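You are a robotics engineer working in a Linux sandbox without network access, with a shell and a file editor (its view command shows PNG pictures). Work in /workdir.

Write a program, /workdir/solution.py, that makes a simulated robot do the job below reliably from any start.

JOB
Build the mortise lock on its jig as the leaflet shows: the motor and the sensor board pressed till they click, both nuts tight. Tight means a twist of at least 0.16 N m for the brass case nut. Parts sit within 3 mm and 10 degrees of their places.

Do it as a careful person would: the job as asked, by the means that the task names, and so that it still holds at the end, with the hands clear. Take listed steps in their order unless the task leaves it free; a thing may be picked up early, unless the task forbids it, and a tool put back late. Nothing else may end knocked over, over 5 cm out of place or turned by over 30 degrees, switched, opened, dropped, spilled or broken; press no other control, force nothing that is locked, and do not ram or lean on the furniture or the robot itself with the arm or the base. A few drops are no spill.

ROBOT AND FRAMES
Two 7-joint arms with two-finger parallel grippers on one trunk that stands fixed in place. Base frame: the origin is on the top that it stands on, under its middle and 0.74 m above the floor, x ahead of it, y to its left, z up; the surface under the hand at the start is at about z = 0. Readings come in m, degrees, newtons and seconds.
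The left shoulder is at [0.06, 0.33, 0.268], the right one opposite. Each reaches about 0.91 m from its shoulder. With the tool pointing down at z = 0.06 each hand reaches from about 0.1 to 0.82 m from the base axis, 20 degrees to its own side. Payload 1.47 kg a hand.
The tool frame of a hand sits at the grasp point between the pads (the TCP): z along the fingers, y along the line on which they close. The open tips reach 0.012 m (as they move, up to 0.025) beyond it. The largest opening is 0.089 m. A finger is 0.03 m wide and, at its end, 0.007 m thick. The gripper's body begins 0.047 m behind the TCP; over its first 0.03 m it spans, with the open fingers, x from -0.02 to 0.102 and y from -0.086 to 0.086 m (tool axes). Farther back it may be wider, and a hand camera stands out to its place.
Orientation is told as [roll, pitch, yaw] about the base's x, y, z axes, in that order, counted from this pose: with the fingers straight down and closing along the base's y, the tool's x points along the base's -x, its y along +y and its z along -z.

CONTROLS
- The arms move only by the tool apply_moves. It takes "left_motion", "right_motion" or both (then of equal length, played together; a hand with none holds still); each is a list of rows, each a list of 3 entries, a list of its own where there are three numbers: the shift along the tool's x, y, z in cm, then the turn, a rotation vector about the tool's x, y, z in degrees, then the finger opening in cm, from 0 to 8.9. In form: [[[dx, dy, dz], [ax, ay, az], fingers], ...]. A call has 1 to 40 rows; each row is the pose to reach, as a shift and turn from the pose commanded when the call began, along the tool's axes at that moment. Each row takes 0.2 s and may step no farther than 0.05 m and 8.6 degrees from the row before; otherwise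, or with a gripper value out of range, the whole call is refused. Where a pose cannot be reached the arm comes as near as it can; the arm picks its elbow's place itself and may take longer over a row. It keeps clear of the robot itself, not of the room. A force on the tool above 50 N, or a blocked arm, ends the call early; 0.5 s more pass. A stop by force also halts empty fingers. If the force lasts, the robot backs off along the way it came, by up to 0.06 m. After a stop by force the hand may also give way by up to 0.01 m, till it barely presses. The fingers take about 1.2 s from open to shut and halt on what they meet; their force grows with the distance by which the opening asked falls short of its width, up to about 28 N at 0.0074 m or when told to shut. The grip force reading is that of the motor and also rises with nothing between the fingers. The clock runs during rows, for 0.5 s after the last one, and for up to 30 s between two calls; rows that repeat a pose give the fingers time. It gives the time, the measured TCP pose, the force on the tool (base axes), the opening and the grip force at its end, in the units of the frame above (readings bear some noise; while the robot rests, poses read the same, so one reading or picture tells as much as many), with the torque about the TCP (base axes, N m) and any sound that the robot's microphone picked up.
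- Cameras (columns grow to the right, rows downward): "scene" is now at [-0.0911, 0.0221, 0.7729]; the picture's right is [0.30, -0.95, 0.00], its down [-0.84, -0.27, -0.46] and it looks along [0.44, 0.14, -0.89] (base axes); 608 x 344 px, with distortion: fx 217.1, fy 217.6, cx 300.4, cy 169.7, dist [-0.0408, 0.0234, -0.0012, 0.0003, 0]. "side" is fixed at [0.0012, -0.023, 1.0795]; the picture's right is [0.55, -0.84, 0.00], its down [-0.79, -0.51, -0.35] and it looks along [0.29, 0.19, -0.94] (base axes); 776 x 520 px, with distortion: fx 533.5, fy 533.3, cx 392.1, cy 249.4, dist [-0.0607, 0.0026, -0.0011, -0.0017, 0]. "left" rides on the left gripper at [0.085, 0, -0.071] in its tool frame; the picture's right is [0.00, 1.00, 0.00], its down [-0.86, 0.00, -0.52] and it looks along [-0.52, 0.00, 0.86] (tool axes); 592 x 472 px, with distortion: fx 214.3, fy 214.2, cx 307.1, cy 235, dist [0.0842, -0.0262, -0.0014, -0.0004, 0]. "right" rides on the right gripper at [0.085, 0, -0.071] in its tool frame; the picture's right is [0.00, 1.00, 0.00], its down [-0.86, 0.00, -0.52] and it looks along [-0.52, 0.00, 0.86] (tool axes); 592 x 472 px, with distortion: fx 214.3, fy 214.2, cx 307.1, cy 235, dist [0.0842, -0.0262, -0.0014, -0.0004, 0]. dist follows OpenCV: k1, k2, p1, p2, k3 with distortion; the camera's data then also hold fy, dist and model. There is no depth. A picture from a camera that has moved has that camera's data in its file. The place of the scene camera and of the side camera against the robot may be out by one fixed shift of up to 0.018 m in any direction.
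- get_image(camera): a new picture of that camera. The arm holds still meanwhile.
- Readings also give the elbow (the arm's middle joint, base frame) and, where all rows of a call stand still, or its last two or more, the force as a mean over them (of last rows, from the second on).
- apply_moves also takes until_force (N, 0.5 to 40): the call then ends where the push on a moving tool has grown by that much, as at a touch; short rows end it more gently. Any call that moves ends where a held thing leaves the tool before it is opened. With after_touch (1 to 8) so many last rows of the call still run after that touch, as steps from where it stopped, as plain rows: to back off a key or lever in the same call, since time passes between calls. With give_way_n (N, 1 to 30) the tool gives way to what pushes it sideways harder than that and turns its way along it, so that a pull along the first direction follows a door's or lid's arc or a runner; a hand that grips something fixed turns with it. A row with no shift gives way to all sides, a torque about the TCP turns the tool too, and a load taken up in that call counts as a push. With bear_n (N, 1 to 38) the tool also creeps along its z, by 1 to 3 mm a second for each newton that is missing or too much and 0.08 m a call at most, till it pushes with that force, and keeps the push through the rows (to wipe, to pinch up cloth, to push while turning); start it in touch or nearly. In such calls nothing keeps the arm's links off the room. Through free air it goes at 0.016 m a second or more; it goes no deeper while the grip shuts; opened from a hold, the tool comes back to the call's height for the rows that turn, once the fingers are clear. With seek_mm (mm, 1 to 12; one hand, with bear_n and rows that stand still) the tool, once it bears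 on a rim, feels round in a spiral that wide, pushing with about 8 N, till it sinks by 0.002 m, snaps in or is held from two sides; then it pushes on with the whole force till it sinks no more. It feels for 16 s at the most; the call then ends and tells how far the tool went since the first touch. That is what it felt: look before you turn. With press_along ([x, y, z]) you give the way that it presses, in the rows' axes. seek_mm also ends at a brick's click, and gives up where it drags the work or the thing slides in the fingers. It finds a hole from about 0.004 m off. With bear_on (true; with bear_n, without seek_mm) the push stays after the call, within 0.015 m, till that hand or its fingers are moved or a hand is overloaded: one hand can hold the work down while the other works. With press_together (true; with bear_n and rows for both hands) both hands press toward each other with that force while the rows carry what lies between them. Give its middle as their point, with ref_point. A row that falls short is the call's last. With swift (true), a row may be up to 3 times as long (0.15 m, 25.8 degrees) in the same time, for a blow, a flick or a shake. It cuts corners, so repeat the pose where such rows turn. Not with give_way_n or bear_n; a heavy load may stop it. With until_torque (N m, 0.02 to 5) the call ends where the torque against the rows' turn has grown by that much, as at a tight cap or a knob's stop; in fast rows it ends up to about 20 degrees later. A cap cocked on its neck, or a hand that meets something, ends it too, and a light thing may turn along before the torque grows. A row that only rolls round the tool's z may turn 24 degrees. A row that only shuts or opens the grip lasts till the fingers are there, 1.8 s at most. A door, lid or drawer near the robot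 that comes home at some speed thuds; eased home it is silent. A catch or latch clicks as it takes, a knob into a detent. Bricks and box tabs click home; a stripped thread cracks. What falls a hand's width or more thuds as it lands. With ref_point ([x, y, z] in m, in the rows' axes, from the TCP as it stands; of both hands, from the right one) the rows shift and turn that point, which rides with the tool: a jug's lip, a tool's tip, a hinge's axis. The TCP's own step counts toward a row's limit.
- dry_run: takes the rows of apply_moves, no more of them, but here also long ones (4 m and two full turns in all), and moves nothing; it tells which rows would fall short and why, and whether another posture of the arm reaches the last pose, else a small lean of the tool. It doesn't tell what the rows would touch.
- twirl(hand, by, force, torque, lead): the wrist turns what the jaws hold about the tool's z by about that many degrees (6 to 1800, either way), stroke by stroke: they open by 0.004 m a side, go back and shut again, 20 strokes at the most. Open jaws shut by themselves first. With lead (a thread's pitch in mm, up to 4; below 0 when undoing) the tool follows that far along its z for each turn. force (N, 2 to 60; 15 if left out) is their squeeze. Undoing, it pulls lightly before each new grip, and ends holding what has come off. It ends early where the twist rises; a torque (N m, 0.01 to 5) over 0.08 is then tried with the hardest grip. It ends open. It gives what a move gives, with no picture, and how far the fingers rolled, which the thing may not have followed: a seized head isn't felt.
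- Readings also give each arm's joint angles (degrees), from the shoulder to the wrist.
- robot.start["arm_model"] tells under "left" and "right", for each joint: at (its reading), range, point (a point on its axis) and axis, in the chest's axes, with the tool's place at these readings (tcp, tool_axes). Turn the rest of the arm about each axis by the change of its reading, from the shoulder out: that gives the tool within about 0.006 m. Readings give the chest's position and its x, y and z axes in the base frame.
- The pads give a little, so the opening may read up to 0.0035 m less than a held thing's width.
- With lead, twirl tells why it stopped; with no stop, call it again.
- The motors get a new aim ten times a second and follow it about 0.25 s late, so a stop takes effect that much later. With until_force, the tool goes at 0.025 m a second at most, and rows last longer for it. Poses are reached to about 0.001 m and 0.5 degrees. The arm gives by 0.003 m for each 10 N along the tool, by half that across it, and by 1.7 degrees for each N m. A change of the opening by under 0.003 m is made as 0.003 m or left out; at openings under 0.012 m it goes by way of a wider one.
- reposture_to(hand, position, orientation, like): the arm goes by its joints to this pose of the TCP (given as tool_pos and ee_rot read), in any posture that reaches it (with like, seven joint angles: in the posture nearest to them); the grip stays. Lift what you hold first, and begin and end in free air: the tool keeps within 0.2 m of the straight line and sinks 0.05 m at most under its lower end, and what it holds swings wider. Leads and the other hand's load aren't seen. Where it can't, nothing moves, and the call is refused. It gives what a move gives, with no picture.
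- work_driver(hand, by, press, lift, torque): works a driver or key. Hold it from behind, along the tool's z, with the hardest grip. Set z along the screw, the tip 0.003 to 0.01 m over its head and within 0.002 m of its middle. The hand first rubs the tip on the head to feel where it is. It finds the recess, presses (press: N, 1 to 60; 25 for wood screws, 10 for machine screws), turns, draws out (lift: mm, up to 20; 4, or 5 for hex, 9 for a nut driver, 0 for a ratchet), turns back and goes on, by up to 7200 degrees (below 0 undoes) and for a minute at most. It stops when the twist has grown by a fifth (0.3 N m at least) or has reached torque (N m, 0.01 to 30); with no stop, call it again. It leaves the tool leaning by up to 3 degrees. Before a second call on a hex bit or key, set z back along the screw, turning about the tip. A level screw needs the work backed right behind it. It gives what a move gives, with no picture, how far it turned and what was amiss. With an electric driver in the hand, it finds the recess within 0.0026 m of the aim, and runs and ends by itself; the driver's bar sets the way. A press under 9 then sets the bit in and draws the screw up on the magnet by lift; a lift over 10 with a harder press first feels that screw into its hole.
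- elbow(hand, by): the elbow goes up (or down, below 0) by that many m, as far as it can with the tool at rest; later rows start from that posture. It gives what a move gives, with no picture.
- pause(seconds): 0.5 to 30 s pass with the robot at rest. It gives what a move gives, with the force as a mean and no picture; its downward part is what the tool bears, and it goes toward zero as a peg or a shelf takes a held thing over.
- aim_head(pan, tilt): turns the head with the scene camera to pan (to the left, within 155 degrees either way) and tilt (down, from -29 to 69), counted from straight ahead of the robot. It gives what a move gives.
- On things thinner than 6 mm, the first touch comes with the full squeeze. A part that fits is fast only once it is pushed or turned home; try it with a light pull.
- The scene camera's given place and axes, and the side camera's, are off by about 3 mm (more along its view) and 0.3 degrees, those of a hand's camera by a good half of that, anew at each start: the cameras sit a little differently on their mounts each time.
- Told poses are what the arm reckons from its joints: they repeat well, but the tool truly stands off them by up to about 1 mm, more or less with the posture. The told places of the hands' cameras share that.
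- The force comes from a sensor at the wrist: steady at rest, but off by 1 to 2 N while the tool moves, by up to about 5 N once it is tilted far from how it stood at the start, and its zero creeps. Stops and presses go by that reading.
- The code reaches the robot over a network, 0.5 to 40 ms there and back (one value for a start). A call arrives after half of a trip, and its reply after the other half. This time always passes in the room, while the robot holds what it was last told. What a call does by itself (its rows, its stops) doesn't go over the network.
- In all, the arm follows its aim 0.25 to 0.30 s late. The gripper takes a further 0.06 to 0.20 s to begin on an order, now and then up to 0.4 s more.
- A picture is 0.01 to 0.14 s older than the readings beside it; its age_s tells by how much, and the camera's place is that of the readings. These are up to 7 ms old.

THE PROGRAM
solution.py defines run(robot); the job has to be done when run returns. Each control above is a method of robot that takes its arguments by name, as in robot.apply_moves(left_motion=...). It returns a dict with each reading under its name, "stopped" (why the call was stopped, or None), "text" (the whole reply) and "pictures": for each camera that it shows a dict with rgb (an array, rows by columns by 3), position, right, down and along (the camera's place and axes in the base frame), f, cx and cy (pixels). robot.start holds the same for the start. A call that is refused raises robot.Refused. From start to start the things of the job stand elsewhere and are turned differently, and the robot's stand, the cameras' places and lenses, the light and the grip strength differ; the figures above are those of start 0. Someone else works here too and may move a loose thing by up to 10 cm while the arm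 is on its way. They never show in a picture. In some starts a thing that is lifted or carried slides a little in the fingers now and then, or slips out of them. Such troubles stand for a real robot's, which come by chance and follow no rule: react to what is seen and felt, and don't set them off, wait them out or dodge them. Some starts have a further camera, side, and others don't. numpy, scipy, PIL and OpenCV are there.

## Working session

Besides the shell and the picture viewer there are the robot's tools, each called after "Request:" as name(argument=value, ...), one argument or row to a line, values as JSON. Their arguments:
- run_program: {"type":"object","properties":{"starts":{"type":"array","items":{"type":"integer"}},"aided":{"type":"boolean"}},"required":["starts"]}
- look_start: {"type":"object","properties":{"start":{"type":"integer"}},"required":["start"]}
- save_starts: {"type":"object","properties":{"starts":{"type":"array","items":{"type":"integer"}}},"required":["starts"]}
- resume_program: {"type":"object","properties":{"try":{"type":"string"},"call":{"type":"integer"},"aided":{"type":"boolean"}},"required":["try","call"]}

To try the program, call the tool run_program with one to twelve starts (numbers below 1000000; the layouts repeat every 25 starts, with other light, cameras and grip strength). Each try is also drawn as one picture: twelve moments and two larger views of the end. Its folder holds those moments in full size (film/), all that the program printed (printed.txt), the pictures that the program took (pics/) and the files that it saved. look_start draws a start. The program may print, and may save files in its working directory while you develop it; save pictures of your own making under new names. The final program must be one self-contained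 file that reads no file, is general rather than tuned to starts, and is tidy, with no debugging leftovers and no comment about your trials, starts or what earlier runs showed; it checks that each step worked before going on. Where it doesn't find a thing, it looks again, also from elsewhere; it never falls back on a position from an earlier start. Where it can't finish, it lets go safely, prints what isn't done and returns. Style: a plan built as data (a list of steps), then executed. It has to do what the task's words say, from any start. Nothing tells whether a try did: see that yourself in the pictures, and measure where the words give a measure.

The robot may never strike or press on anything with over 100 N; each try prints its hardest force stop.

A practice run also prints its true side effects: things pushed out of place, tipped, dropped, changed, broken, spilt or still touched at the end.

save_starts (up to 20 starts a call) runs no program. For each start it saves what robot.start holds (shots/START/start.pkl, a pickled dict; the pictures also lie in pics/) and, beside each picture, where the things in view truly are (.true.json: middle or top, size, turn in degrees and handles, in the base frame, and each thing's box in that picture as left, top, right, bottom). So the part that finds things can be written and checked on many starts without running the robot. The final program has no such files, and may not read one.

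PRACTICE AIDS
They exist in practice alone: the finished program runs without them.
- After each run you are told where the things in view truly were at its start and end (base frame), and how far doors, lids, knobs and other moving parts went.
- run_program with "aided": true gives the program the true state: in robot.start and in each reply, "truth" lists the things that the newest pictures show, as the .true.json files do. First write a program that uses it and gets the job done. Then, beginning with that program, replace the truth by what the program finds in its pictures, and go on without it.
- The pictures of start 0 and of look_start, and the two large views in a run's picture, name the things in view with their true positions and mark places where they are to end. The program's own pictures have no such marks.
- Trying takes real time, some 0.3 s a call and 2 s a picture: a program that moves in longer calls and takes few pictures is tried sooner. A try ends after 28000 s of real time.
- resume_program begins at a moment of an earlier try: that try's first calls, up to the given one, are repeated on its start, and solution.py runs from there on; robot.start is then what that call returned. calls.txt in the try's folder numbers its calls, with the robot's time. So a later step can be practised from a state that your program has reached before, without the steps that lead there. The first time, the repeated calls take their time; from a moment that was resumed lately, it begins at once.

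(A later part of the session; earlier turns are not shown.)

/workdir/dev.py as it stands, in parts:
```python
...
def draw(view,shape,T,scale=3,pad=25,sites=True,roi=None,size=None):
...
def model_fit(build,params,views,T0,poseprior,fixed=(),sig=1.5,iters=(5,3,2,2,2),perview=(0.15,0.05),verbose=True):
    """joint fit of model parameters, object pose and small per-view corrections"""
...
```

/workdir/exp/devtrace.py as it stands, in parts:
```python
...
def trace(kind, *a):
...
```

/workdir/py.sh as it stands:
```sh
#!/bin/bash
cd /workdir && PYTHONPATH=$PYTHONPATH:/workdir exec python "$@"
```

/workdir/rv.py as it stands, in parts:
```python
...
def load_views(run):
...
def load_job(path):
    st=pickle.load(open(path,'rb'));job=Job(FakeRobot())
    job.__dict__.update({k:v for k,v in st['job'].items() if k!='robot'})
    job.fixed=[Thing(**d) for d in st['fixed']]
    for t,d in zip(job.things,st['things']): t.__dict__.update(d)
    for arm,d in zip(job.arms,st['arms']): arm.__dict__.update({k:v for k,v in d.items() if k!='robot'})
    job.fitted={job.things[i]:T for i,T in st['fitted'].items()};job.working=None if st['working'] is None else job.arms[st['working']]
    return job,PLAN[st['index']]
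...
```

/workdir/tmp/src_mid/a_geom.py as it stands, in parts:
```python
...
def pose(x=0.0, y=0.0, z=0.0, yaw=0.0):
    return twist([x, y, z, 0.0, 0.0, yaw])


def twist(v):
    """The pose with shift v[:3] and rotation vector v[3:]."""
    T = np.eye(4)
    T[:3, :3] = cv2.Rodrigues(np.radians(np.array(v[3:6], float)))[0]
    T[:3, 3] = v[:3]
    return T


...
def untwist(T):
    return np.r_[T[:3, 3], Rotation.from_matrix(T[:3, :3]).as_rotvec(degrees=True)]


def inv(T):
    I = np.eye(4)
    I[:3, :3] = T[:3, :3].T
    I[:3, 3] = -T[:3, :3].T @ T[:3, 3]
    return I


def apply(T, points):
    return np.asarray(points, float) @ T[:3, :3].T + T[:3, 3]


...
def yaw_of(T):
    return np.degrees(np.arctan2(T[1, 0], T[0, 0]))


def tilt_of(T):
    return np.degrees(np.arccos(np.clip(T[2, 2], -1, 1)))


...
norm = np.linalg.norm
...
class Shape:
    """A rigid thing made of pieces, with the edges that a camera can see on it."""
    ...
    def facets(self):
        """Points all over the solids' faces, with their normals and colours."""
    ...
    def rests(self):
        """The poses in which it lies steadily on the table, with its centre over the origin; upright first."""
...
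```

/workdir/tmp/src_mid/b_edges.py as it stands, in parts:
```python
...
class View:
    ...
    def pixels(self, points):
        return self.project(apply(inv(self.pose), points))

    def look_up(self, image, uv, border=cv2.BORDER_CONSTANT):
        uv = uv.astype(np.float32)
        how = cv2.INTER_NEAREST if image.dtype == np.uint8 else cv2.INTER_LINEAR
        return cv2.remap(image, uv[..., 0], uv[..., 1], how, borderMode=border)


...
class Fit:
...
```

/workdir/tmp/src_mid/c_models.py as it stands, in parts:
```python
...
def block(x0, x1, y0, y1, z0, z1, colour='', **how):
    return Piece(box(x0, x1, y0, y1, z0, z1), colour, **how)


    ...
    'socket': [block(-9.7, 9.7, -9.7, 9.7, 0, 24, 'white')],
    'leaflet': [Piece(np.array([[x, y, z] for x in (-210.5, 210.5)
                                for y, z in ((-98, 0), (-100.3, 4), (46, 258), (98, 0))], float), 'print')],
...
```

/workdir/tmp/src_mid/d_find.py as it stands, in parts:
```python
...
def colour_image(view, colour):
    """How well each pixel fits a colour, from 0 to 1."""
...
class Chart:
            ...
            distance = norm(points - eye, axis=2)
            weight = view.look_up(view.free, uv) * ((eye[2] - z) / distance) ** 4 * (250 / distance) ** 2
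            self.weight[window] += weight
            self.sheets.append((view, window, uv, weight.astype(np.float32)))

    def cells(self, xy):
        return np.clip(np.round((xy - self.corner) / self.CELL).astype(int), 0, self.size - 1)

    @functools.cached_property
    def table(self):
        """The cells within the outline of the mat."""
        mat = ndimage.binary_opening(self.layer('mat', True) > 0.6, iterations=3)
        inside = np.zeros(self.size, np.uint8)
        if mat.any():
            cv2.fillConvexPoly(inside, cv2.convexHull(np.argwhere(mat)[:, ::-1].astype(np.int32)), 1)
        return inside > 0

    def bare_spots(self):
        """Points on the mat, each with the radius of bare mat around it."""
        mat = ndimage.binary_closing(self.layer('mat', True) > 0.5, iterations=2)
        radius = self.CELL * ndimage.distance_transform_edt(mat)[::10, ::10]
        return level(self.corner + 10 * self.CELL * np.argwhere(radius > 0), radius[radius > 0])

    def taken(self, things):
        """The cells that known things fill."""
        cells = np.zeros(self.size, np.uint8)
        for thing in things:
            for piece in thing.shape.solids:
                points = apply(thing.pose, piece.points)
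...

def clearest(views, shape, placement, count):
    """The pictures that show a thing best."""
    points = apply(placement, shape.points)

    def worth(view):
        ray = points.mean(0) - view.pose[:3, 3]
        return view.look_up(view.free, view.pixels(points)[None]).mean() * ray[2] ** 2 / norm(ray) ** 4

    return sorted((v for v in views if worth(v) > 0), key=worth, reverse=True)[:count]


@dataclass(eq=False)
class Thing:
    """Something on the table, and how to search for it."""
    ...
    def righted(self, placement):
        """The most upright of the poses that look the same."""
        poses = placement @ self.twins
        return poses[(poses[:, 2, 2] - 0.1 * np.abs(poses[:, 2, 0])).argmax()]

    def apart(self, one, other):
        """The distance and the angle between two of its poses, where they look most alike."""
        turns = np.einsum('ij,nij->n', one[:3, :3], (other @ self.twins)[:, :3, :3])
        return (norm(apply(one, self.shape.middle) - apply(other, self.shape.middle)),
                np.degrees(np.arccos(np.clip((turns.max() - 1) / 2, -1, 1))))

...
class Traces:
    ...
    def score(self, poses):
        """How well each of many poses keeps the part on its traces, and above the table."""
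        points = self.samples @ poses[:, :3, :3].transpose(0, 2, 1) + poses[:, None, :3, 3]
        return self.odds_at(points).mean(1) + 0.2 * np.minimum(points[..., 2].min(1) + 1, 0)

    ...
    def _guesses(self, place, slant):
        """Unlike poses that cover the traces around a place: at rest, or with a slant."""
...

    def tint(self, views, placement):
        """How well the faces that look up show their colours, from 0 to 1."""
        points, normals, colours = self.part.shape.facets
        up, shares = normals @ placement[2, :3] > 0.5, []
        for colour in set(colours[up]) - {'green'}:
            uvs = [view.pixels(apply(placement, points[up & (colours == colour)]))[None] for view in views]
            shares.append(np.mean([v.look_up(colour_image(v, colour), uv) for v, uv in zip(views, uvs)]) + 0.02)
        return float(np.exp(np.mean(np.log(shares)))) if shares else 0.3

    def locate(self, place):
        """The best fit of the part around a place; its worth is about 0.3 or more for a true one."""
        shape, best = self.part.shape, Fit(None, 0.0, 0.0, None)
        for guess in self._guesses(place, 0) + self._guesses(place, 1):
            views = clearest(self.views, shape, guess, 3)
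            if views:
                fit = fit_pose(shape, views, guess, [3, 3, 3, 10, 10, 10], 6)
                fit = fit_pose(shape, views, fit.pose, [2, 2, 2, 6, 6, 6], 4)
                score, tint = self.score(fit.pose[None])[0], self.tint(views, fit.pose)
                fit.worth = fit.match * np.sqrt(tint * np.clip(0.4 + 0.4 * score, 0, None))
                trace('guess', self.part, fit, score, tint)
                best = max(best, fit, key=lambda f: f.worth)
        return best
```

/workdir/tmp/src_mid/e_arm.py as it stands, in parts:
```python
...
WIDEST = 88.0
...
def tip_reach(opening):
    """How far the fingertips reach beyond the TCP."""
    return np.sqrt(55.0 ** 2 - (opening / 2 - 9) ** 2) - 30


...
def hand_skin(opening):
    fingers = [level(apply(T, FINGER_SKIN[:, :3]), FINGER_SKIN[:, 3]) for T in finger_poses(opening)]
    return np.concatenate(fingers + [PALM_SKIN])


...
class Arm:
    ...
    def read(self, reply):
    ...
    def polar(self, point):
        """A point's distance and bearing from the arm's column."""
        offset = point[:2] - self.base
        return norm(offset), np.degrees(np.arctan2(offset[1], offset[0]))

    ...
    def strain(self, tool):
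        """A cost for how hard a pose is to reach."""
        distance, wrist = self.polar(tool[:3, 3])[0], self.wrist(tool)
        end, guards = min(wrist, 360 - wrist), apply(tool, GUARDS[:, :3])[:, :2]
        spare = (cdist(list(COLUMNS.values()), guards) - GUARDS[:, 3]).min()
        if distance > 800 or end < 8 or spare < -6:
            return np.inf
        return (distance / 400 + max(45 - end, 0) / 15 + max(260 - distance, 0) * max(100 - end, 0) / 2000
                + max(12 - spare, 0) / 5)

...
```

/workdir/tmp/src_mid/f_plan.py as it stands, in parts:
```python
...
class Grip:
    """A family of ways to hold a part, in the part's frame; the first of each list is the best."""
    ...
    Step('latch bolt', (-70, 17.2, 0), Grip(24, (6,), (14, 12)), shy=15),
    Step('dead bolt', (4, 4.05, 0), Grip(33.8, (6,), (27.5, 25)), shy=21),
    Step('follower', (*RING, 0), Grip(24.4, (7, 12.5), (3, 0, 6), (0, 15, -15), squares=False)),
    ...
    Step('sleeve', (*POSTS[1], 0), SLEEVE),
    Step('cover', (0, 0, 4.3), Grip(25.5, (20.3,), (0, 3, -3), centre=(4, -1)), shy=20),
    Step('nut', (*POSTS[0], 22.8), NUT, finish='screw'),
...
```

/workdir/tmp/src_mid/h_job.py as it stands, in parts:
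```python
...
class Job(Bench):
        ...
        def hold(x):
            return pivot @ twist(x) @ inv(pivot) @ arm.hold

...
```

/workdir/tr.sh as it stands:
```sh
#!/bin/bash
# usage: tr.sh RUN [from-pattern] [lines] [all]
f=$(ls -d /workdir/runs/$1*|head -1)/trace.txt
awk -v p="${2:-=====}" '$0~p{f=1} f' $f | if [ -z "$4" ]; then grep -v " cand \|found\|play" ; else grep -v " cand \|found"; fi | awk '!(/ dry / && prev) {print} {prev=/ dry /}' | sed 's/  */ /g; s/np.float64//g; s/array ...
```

Request:
run_program(
  starts=[0],
)

```text
start 0: the program ran to its end; ended at 12 s after 229 calls; force stops 0; side effects: none; picture: runs/019_start0/film.png
truly, at the start (base frame, m): brass latch bolt middle [0.507, 0.427, 0.009], turned -37.0 degrees; red bolt spring middle [0.443, 0.237, 0.006], turned -137.0 degrees; bronze follower middle [0.248, 0.515, 0.01], turned -23.0 degrees; steel dead bolt middle [0.369, 0.696, 0.009], turned 105.0 degrees; brass tumbler plate middle [0.402, 0.358, 0.018], turned -80.0 degrees; blue tumbler plate middle [0.393, 0.41, 0.018], turned -80.0 degrees; copper tumbler plate middle [0.384, 0.461, 0.018], turned -80.0 degrees; large white gear middle [0.228, -0.042, 0.008], turned -8.0 degrees; small black gear middle [0.427, -0.151, 0.008], turned 179.0 degrees; yellow spacer sleeve middle [0.384, 0.642, 0.01], turned 157.0 degrees; yellow spacer sleeve middle [0.249, 0.409, 0.01], turned -5.0 degrees; mortise case cover middle [0.427, 0.021, 0.014], turned -97.0 degrees; square handle bar middle [0.379, 0.586, 0.04], turned -80.0 degrees; brass case nut middle [0.475, -0.119, 0.009], turned 1.0 degrees; brass case nut middle [0.36, -0.202, 0.009], turned -80.0 degrees; worm drive motor middle [0.147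, -0.217, 0.008], turned -175.0 degrees
truly, at the end (base frame, m): brass latch bolt middle [0.507, 0.427, 0.009], turned -37.0 degrees; red bolt spring middle [0.443, 0.237, 0.006], turned -137.0 degrees; bronze follower middle [0.248, 0.515, 0.01], turned -23.0 degrees; steel dead bolt middle [0.369, 0.696, 0.009], turned 105.0 degrees; brass tumbler plate middle [0.402, 0.358, 0.018], turned -80.0 degrees; blue tumbler plate middle [0.393, 0.41, 0.018], turned -80.0 degrees; copper tumbler plate middle [0.384, 0.461, 0.018], turned -80.0 degrees; large white gear middle [0.228, -0.042, 0.008], turned -8.0 degrees; small black gear middle [0.427, -0.151, 0.008], turned 179.0 degrees; yellow spacer sleeve middle [0.384, 0.642, 0.01], turned 157.0 degrees; yellow spacer sleeve middle [0.249, 0.409, 0.01], turned -5.0 degrees; mortise case cover middle [0.427, 0.021, 0.014], turned -97.0 degrees; square handle bar middle [0.379, 0.586, 0.04], turned -80.0 degrees; brass case nut middle [0.475, -0.119, 0.009], turned 1.0 degrees; brass case nut middle [0.36, -0.202, 0.009], turned -80.0 degrees; worm drive motor middle [0.147, -0.217, 0.008], turned -175.0 degrees
{'right': {'at': [19.58, 18.9, 20.92, 82.91, -6.77, 79.42, -139.3], 'range': [[-175.0, 175.0], [-116.0, 118.0], [-175.0, 175.0], [-3.0, 181.0], [-175.0, 175.0], [-95.0, 178.0], [-175.0, 175.0]], 'point': [[0.06, -0.33, 0.0], [0.06, -0.33, 0.0], [0.1494, -0.2982, 0.2772], [0.1869, -0.265, 0.2613], [0.4587, -0.0431, 0.2741], [0.4587, -0.0431, 0.2741], [0.5163, 0.0065, 0.1771]], 'axis': [[0.0, 0.0, 1.0], [-0.3352, 0.9422, 0.0], [0.3052, 0.1086, 0.9461], [-0.6314, 0.7668, 0.1157], [0.7451, 0.6412, -0.1835], [-0.6523, 0.758, -0.0002], [0.0002, -0.0001, -1.0]], 'slides': [False, False, False, False, False, False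, False], 'tcp': [0.5164, 0.0065, 0.0273], 'tool_axes': [[-1.0, -0.0002, -0.0002], [-0.0002, 1.0, -0.0001], [0.0002, -0.0001, -1.0]]}}
60 250  + 2.7 + 0.8 + 0.6 -99.0 -99.0 -99.0 + 0.6 + 0.8 + 2.7
60 350  + 2.5 + 0.9 + 0.9 + 0.9 -99.0 + 0.9 + 0.9 + 0.9 + 2.5
60 450  - 2.8 + 1.1 + 1.1 + 1.1 + 1.1 + 1.1 + 1.1 + 1.1 - 2.8
60 550  - 3.0 - 1.4 + 1.4 + 1.4 + 1.4 + 1.4 + 1.4 - 1.4 - 3.0
60 650  - 3.3 - 1.6 + 1.6 + 1.6 + 1.6 + 1.6 + 1.6 - 1.6 - 3.3
45 250  + 2.7 + 0.8 + 0.6 -99.0 -99.0 -99.0 + 0.6 + 0.8 + 2.7
45 350  + 2.5 + 0.9 + 0.9 + 0.9 + 4.0 + 0.9 + 0.9 + 0.9 + 2.5
45 450  + 2.8 + 1.1 + 1.1 + 1.1 + 1.1 + 1.1 + 1.1 + 1.1 + 2.8
45 550  - 3.0 + 1.4 + 1.4 + 1.4 + 1.4 + 1.4 + 1.4 + 1.4 - 3.0
45 650  - 3.3 - 1.6 + 1.6 + 1.6 + 1.6 + 1.6 + 1.6 - 1.6 - 3.3
30 250  + 2.7 + 0.8 + 0.6 - 3.6 -99.0 - 3.6 + 0.6 + 0.8 + 2.7
30 350  + 2.5 + 0.9 + 0.9 + 0.9 + 0.9 + 0.9 + 0.9 + 0.9 + 2.5
30 450  + 2.8 + 1.1 + 1.1 + 1.1 + 1.1 + 1.1 + 1.1 + 1.1 + 2.8
30 550  + 3.0 + 1.4 + 1.4 + 1.4 + 1.4 + 1.4 + 1.4 + 1.4 + 3.0
30 650  - 3.3 - 1.6 + 1.6 + 1.6 + 1.6 + 1.6 + 1.6 - 1.6 - 3.3
-30 250  -99.0 + 0.8 + 0.6 + 0.6 + 0.6 + 0.6 + 0.6 + 0.8 -99.0
-30 350  + 2.5 + 0.9 + 0.9 + 0.9 + 0.9 + 0.9 + 0.9 + 0.9 + 2.5
-30 450  + 2.8 + 1.1 + 1.1 + 1.1 + 1.1 + 1.1 + 1.1 + 1.1 + 2.8
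-30 550  + 3.0 + 1.4 + 1.4 + 1.4 - 1.4 + 1.4 + 1.4 + 1.4 + 3.0
-30 650  + 3.3 + 1.6 + 1.6 - 1.6 - 1.6 - 1.6 + 1.6 + 1.6 + 3.3
-40 250  -99.0 + 0.8 + 0.6 + 0.6 + 0.6 + 0.6 + 0.6 + 0.8 -99.0
-40 350  - 2.5 + 0.9 + 0.9 + 0.9 + 0.9 + 0.9 + 0.9 + 0.9 + 2.5
-40 450  + 2.8 + 1.1 + 1.1 + 1.1 + 1.1 + 1.1 + 1.1 + 1.1 + 2.8
-40 550  + 3.0 + 1.4 + 1.4 - 1.4 - 1.4 - 1.4 + 1.4 + 1.4 + 3.0
-40 650  + 3.3 + 1.6 + 1.6 - 1.6 - 1.6 - 1.6 + 1.6 + 1.6 + 3.3
```

```bash
cd /workdir && python - <<'E'
import re
def sub(path, a, b, count=1):
    s=open(path).read()
    assert a in s, (path, a)
    open(path,'w').write(s.replace(a,b,count))

# ---- f_plan
s=open('src/f_plan.py').read()
i=s.index('@functools.cache\ndef pinches'); j=s.index('@dataclass\nclass Step')
s=s[:i]+'''def pinch(points, shift, tips):
    """Where pads of a given place and depth meet some points: cost, middle and width; None if they can't hold."""
    depth = np.minimum(tips - points[:, 2], 15.2 - np.abs(points[:, 0] - shift))
    if depth.max() < 2:
        return None
    sides = points[depth > -1, 1].min(), points[depth > -1, 1].max()
    spots, width = [(depth >= 2) & (np.abs(points[:, 1] - side) < 0.5) for side in sides], sides[1] - sides[0]
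    if not (spots[0].any() and spots[1].any() and 6 < width < WIDEST - 12):
        return None
    if cdist(*(points[spot][:, ::2] for spot in spots)).min() > 1.5 + 0.1 * width:
        return None
    bite = min(depth[spot].max() for spot in spots)
    lever = norm(np.mean([points[spot, ::2].mean(0) for spot in spots], 0))
    return 0.3 * max(6 - bite, 0) + lever / 15 + width / 40, np.mean(sides), width


def pinches(part):
    """Grips of any turn and lean on a part as it lies: cost, tool pose in the part's frame, and width."""
    shape, found = part.shape, []
    axes = [(pose(yaw=turn), 0.5 * bool(part.period and turn % 90)) for turn in range(0, 180, 15)]
    for (axis, skew), lean in itertools.product(axes + [(twist([0, 0, 0, 90, 0, 0]), 0)], range(0, 360, 15)):
        frame = pose(*shape.centre) @ axis @ twist([0, 0, 0, 0, lean, 0])
        ahead, aside, down, height = (part.pose @ frame)[2] * [1, 1, -1, 1]
        if down < 0.45 or abs(aside) > 0.55:
            continue
        points, options = apply(inv(frame), shape.facets[0]), []
        for shift in range(-36, 37, 4):
            top = points[np.abs(points[:, 0] - shift) < 13, 2].min(initial=99)
            table = (height + shift * ahead - 15.2 * abs(ahead) - 0.4) / down
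            for tips in {min(top + bite, table) for bite in (3.4, 6, 11, 17)}:
                if hold := pinch(points, shift, tips):
                    options.append((hold[0], frame @ pose(shift, hold[1], tips - tip_reach(hold[2])), hold[2]))
        for cost, tool, width in sorted(options, key=lambda option: option[0])[:12:2]:
            cost += skew + np.degrees(np.arccos(min(down, 1))) / 25 + 3 * abs(aside)
            found += [(cost, tool @ pose(yaw=flip), width) for flip in (0, 180)]
    return found


def best_rest(part, tool, width):
    """The most upright rest on which a hand with this grip can lay a part, and a cost for it."""
    tools, hand = part.shape.rests @ tool, hand_skin(width + 5)
    drops = np.maximum((2 * hand[:, 3] - tools[:, 2, :3] @ hand[:, :3].T).max(1) - tools[:, 2, 3], 0)
    leans = np.degrees(np.arccos(np.clip(-tools[:, 2, 2], -1, 1)))
    costs = np.where((drops < 4) & (leans < 66), part.rest_tilts / 10 + leans / 25 + drops / 2, np.inf)
    return costs.min(), part.shape.rests[costs.argmin()], drops[costs.argmin()]


'''+s[j:]
s=s.replace("Grip(33.8, (6,), (27.5, 25)), shy=21)","Grip(33.8, (6,), (27.5, 25)), shy=19.2)").replace("centre=(4, -1)), shy=20)","centre=(4, -1)), shy=18)")
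open('src/f_plan.py','w').write(s)

# ---- d_find
sub('src/d_find.py','''    def apart(self, one, other):''','''    @functools.cached_property
    def rest_tilts(self):
        return np.array([tilt_of(self.righted(rest)) for rest in self.shape.rests])

    def lay(self, placement):
        """Takes a pose as its own; one that is about upright is taken as just that."""
        self.pose = self.righted(placement)
        if tilt_of(self.pose) < 7:
            x, y, z = apply(self.pose, self.shape.middle) - apply(pose(yaw=yaw_of(self.pose)), self.shape.middle)
            self.foot = z if z > 2.5 else 0.0
            self.pose = pose(x, y, self.foot, yaw_of(self.pose))

    def apart(self, one, other):''')
s=open('src/d_find.py').read()
i=s.index('    def tint(self, views, placement):'); j=s.index('    def locate(self, place):')
s=s[:i]+s[j:]
s=s.replace('''def clearest(views''','''def tint(views, shape, placement):
    """How well the faces that look up show their colours, however the shape lies, from 0 to 1."""
    points, normals, colours = shape.facets
    up, shares = normals @ placement[2, :3] > 0.5, []
    for colour in set(colours[up]) - {'green'}:
        uvs = [view.pixels(apply(placement, points[up & (colours == colour)]))[None] for view in views]
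        shares.append(np.mean([v.look_up(colour_image(v, colour), uv) for v, uv in zip(views, uvs)]) + 0.02)
    return float(np.exp(np.mean(np.log(shares)))) if shares else 0.3


def clearest(views''')
s=s.replace('''    def locate(self, place):
        """The best fit of the part around a place; its worth is about 0.3 or more for a true one."""
        shape, best = self.part.shape, Fit(None, 0.0, 0.0, None)
        for guess in self._guesses(place, 0) + self._guesses(place, 1):''','''    def locate(self, place, hints=()):
        """The best fit of the part around a place; hints are poses worth trying."""
        shape, best = self.part.shape, Fit(None, 0.0, 0.0, None)
        for guess in [*hints, *self._guesses(place, 0), *self._guesses(place, 1)]:''')
s=s.replace('''                score, tint = self.score(fit.pose[None])[0], self.tint(views, fit.pose)
                fit.worth = fit.match * np.sqrt(tint * np.clip(0.4 + 0.4 * score, 0, None))
                trace('guess', self.part, fit, score, tint)''','''                score, colour = self.score(fit.pose[None])[0], tint(views, shape, fit.pose)
                fit.worth = fit.match * np.sqrt(colour * np.clip(0.4 + 0.4 * score, 0, None))
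                trace('guess', self.part, fit, score, colour)''')
open('src/d_find.py','w').write(s)

sub('src/c_models.py',"""    'leaflet':""","""    'pedestal': [block(-6.5, 6.5, -21, 21, 0, 16, 'white')],
    'leaflet':""")
sub('src/e_arm.py','''        return (distance / 400 + max(45 - end, 0) / 15 + max(260 - distance, 0) * max(100 - end, 0) / 2000
                + max(12 - spare, 0) / 5)''','''        return (distance / 400 + max(45 - end, 0) / 15 + max(260 - distance, 0) * max(100 - end, 0) / 2000
                + max(12 - spare, 0) / 5 + max(self.polar(apply(tool, [0, 0, -400]))[0] - 700, 0) / 25)''')
E
cat > tmp/ped.py <<'E'
from rv import *
V=load_views('016_start5');job,step=load_job(sorted(glob.glob('runs/016_start5/state_*'))[0])
t=[t for t in job.things if t.name=='blue tumbler'][0]
vs=V[77:80]
b=lambda P:[block(-P['a'],P['a'],-P['b'],P['b'],8,P['h'],'white')]
P,T,D=model_fit(b,dict(a=6.5,b=21,h=16),vs,pose(z=-16)@t.pose,[1.5,1.5,0,0,0,2],iters=(6,4,3,2,2))
print(untwist(t.pose))
cv2.imwrite('tmp/a.jpg',np.hstack([cv2.resize(draw(v,Shape(b(P)),T,size=300),(300,300)) for v in vs]))
E
./py.sh tmp/ped.py
```

```text
match 0.587 pose [433.55 405.12   0.     0.    -0.   -87.48]
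a=6.88, b=20.78, h=15.63(±0.2)
[433.84 404.96  16.     0.    -0.   -86.96]
```

```bash
cd /workdir && for r in 018_start3 018_start7; do W=330 ./tr.sh $r "===== 14 nut" 60 | grep "lowered\|twirled\|plugged\|check" | sed "s/## .*'\], / /"; done | cut -c1-200; grep -h "twirled" runs/018_start3/trace.txt | sed -n 2,3p | cut -c1-700; grep -h "press" runs/018*/trace.txt | sed 's/  */ /g' | cut -c1-110 | head -24
```

```text
[706 740s] lowered True [-0.61 0.17 5.97 0.49 0.16 30.02] [-0.2 0.1 0.2]
[707 800s] note twirled [-36.85 34.9 25.98 0.57 0.55 -0.48] None ## ['t: 799.5', 'fingers rolled: 930.0', 'strokes: 6'] [0.02, -0.01, -0.01]
[709 864s] note twirled [-36.38 35.05 21.97 0.47 -0.9 -40.77] None ## ['t: 863.7', 'fingers rolled: 970.0', 'strokes: 6'] [0.02, 0.04, 0.0]
[711 901s] note twirled [-35.89 34.68 21.08 -0.7 0.81 125.11] the twist at the wrist rose to the torque asked for ## ['t: 901.2', 'fingers rolled: 253.0', 'strokes: 4', 'stopped: the twist at the wris
[720 907s] check nut m 0.63 [-0.47 -1.2 -0.01 0. 1.9 30.06] err [ -0.29 0.72 0.09 -112.63 0. ]
[745 928s] lowered True [-0.41 0.04 5.63 0.26 0.19 14.92] [0.2 0.1 0.5]
[746 988s] note twirled [ 28.11 -37.39 26.03 0.57 0.3 -65.49] None ## ['t: 988.5', 'fingers rolled: 980.0', 'strokes: 6'] [0.05, 0.01, -0.02]
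[748 1054s] note twirled [ 27.41 -37.84 21.83 0.34 -0.05 -65.18] None ## ['t: 1054.4', 'fingers rolled: 980.0', 'strokes: 6'] [0.06, 0.02, -0.01]
[750 1082s] note twirled [ 29.74 -38.39 21.13 -0.04 0.73 60.81] the twist at the wrist rose to the torque asked for ## ['t: 1081.9', 'fingers rolled: 186.0', 'strokes: 3', 'stopped: the twist at the w
[759 1088s] check nut m 0.60 [-1.13 0.7 -1.12 2.3 2.33 15.14] err [ 0.5 0.54 0.3 -31.68 0. ]
[792 1117s] lowered False [-0.27 -0.08 -1.53 0.69 -0.01 89.8 ] [-0.6 0.3 3.3]
[793 1134s] note plugged [-36.94 0.5 -2.31 0.54 -0.01 89.3 ] [-2.3 0.2 8. ] None ## ['t: 1133.8', "left joints allow a turn about the tool's z of: [160.0, -280.0]", 'the left tool went since the first
[803 1141s] check bar m 0.51 [ 1.43 0.16 -1.8 -1.45 -1.79 88.51] err [ -0.46 -1.34 -1.55 178.73 0. ]
[749 782s] lowered True [ 0.37 -0.67 7.29 0.08 -0.04 29.89] [-0.1 -0.1 0.5]
[750 843s] note twirled [-36.31 34.3 27.49 0.26 -0.42 -40.21] None ## ['t: 843.4', 'fingers rolled: 970.0', 'strokes: 6'] [0.04, 0.0, 0.0]
[752 910s] note twirled [-35.91 34.49 24.49 0.27 -0.09 -40.41] None ## ['t: 909.6', 'fingers rolled: 970.0', 'strokes: 6'] [0.05, -0.02, 0.01]
[754 937s] note twirled [-35.33 34.07 23.79 0.25 -0.28 50.79] the twist at the wrist rose to the torque asked for ## ['t: 936.7', 'fingers rolled: 202.0', 'strokes: 3', 'stopped: the twist at the wris
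[763 942s] check nut m 0.76 [-0.44 0.36 0.6 2.93 1.6 29.98] err [ 0.33 0.19 1.15 44.02 0. ]
[788 964s] lowered True [ 0.74 0.29 6.63 0.25 0.02 15.17] [ 0.4 -0.6 0. ]
[789 1026s] note twirled [ 28.89 -37.44 27.53 -0.07 0.4 -65.43] None ## ['t: 1025.9', 'fingers rolled: 980.0', 'strokes: 6'] [0.05, 0.02, 0.01]
[791 1092s] note twirled [ 29.43 -37.4 25.53 -0.15 0.07 -66.03] None ## ['t: 1091.5', 'fingers rolled: 980.0', 'strokes: 6'] [0.03, 0.01, 0.0]
[793 1119s] note twirled [ 30.2 -38.23 24.73 -0.19 0.39 53.27] the twist at the wrist rose to the torque asked for ## ['t: 1119.3', 'fingers rolled: 185.0', 'strokes: 3', 'stopped: the twist at the wr
[802 1125s] check nut m 0.73 [-1.01 0.03 -0.59 0.51 2.77 15. ] err [ 0.14 0.56 0.54 65.95 0. ]
[827 1153s] lowered True [ 0.47 0.94 -0.58 0.25 -0.55 89.98] [ 0.1 -0.2 0.3]
[828 1170s] note plugged [-36.9 0.9 -1.56 -0.05 0.09 88.89] [-6.1 0.5 7.8] None ## ['t: 1169.9', "left joints allow a turn about the tool's z of: [160.0, -280.0]", 'the left tool went since the first 
[838 1177s] check bar m 0.61 [ 0.45 0.24 -0.72 0.49 -0.84 89.98] err [ 0.36 -0.07 -1.09 179.98 0. ]
[709 864s] note twirled [-36.38  35.05  21.97   0.47  -0.9  -40.77] None ## ['t: 863.7', 'fingers rolled: 970.0', 'strokes: 6'] [0.02, 0.04, 0.0]
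[711 901s] note twirled [-35.89  34.68  21.08  -0.7    0.81 125.11] the twist at the wrist rose to the torque asked for ## ['t: 901.2', 'fingers rolled: 253.0', 'strokes: 4', 'stopped: the twist at the wrist rose to the torque asked for'] [0.03, 0.03, 0.0]
[403 418s] note press touch 3.200468123727383 [ 0. -0.1 0.5]
[409 426s] note pressed 1.7004681237273829 [-10.6 -15. 33.1] snap
[411 429s] note press touch after 1.8004681237273843 [ 0. -0.4 0.4]
[452 474s] note press touch 1.0650979684378257 [ 0.1 -0.1 0.9]
[454 477s] note pressed -0.13490203156217007 [-4. 4.4 15.4] snap
[456 479s] note press touch after -0.034902031562168645 [ 0.1 -0.1 0.6]
[428 434s] note press touch 2.317323901514307 [ 0.6 -0.4 0.4]
[431 438s] note pressed 0.7173239015142983 [-18.1 11.3 41.2] snap
[433 441s] note press touch after 0.9173239015143011 [ 0.8 -0.4 0.5]
[509 528s] note press touch 1.211683996739481 [ 0.5 -0.9 1.7]
[511 531s] note pressed 0.011683996739478175 [-7. 4.9 19.5] snap
[513 534s] note press touch after 0.1116839967394867 [ 0.4 -1. 0.7]
[413 412s] note press touch 2.312670429278299 [-0.3 0.1 0.7]
[418 418s] note pressed 0.7126704292783046 [-12. 8.5 35. ] snap
[420 421s] note press touch after 1.112670429278296 [-0.6 0.4 1. ]
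[459 460s] note press touch 1.099956473851961 [-0.5 0.2 1.1]
[462 464s] note pressed -0.40004352614803196 [-5.4 5.5 19.9] snap
[464 467s] note press touch after -0.30004352614803764 [-0.7 0.7 1.5]
[487 500s] note press touch 2.8542705247183875 [-0.2 -0.8 0.8]
[491 505s] note pressed 1.1542705247183918 [-4.1 -8.1 19.5] snap
[493 508s] note press touch after 1.5542705247183832 [-0.2 -1. 0.5]
[534 555s] note press touch 0.9567915901763797 [-0.1 -0.2 0.7]
[538 561s] note pressed -0.1432084098236288 [-10.6 7.4 30.4] snap
[540 564s] note press touch after 0.15679159017637545 [-0.2 0.1 0.5]
```

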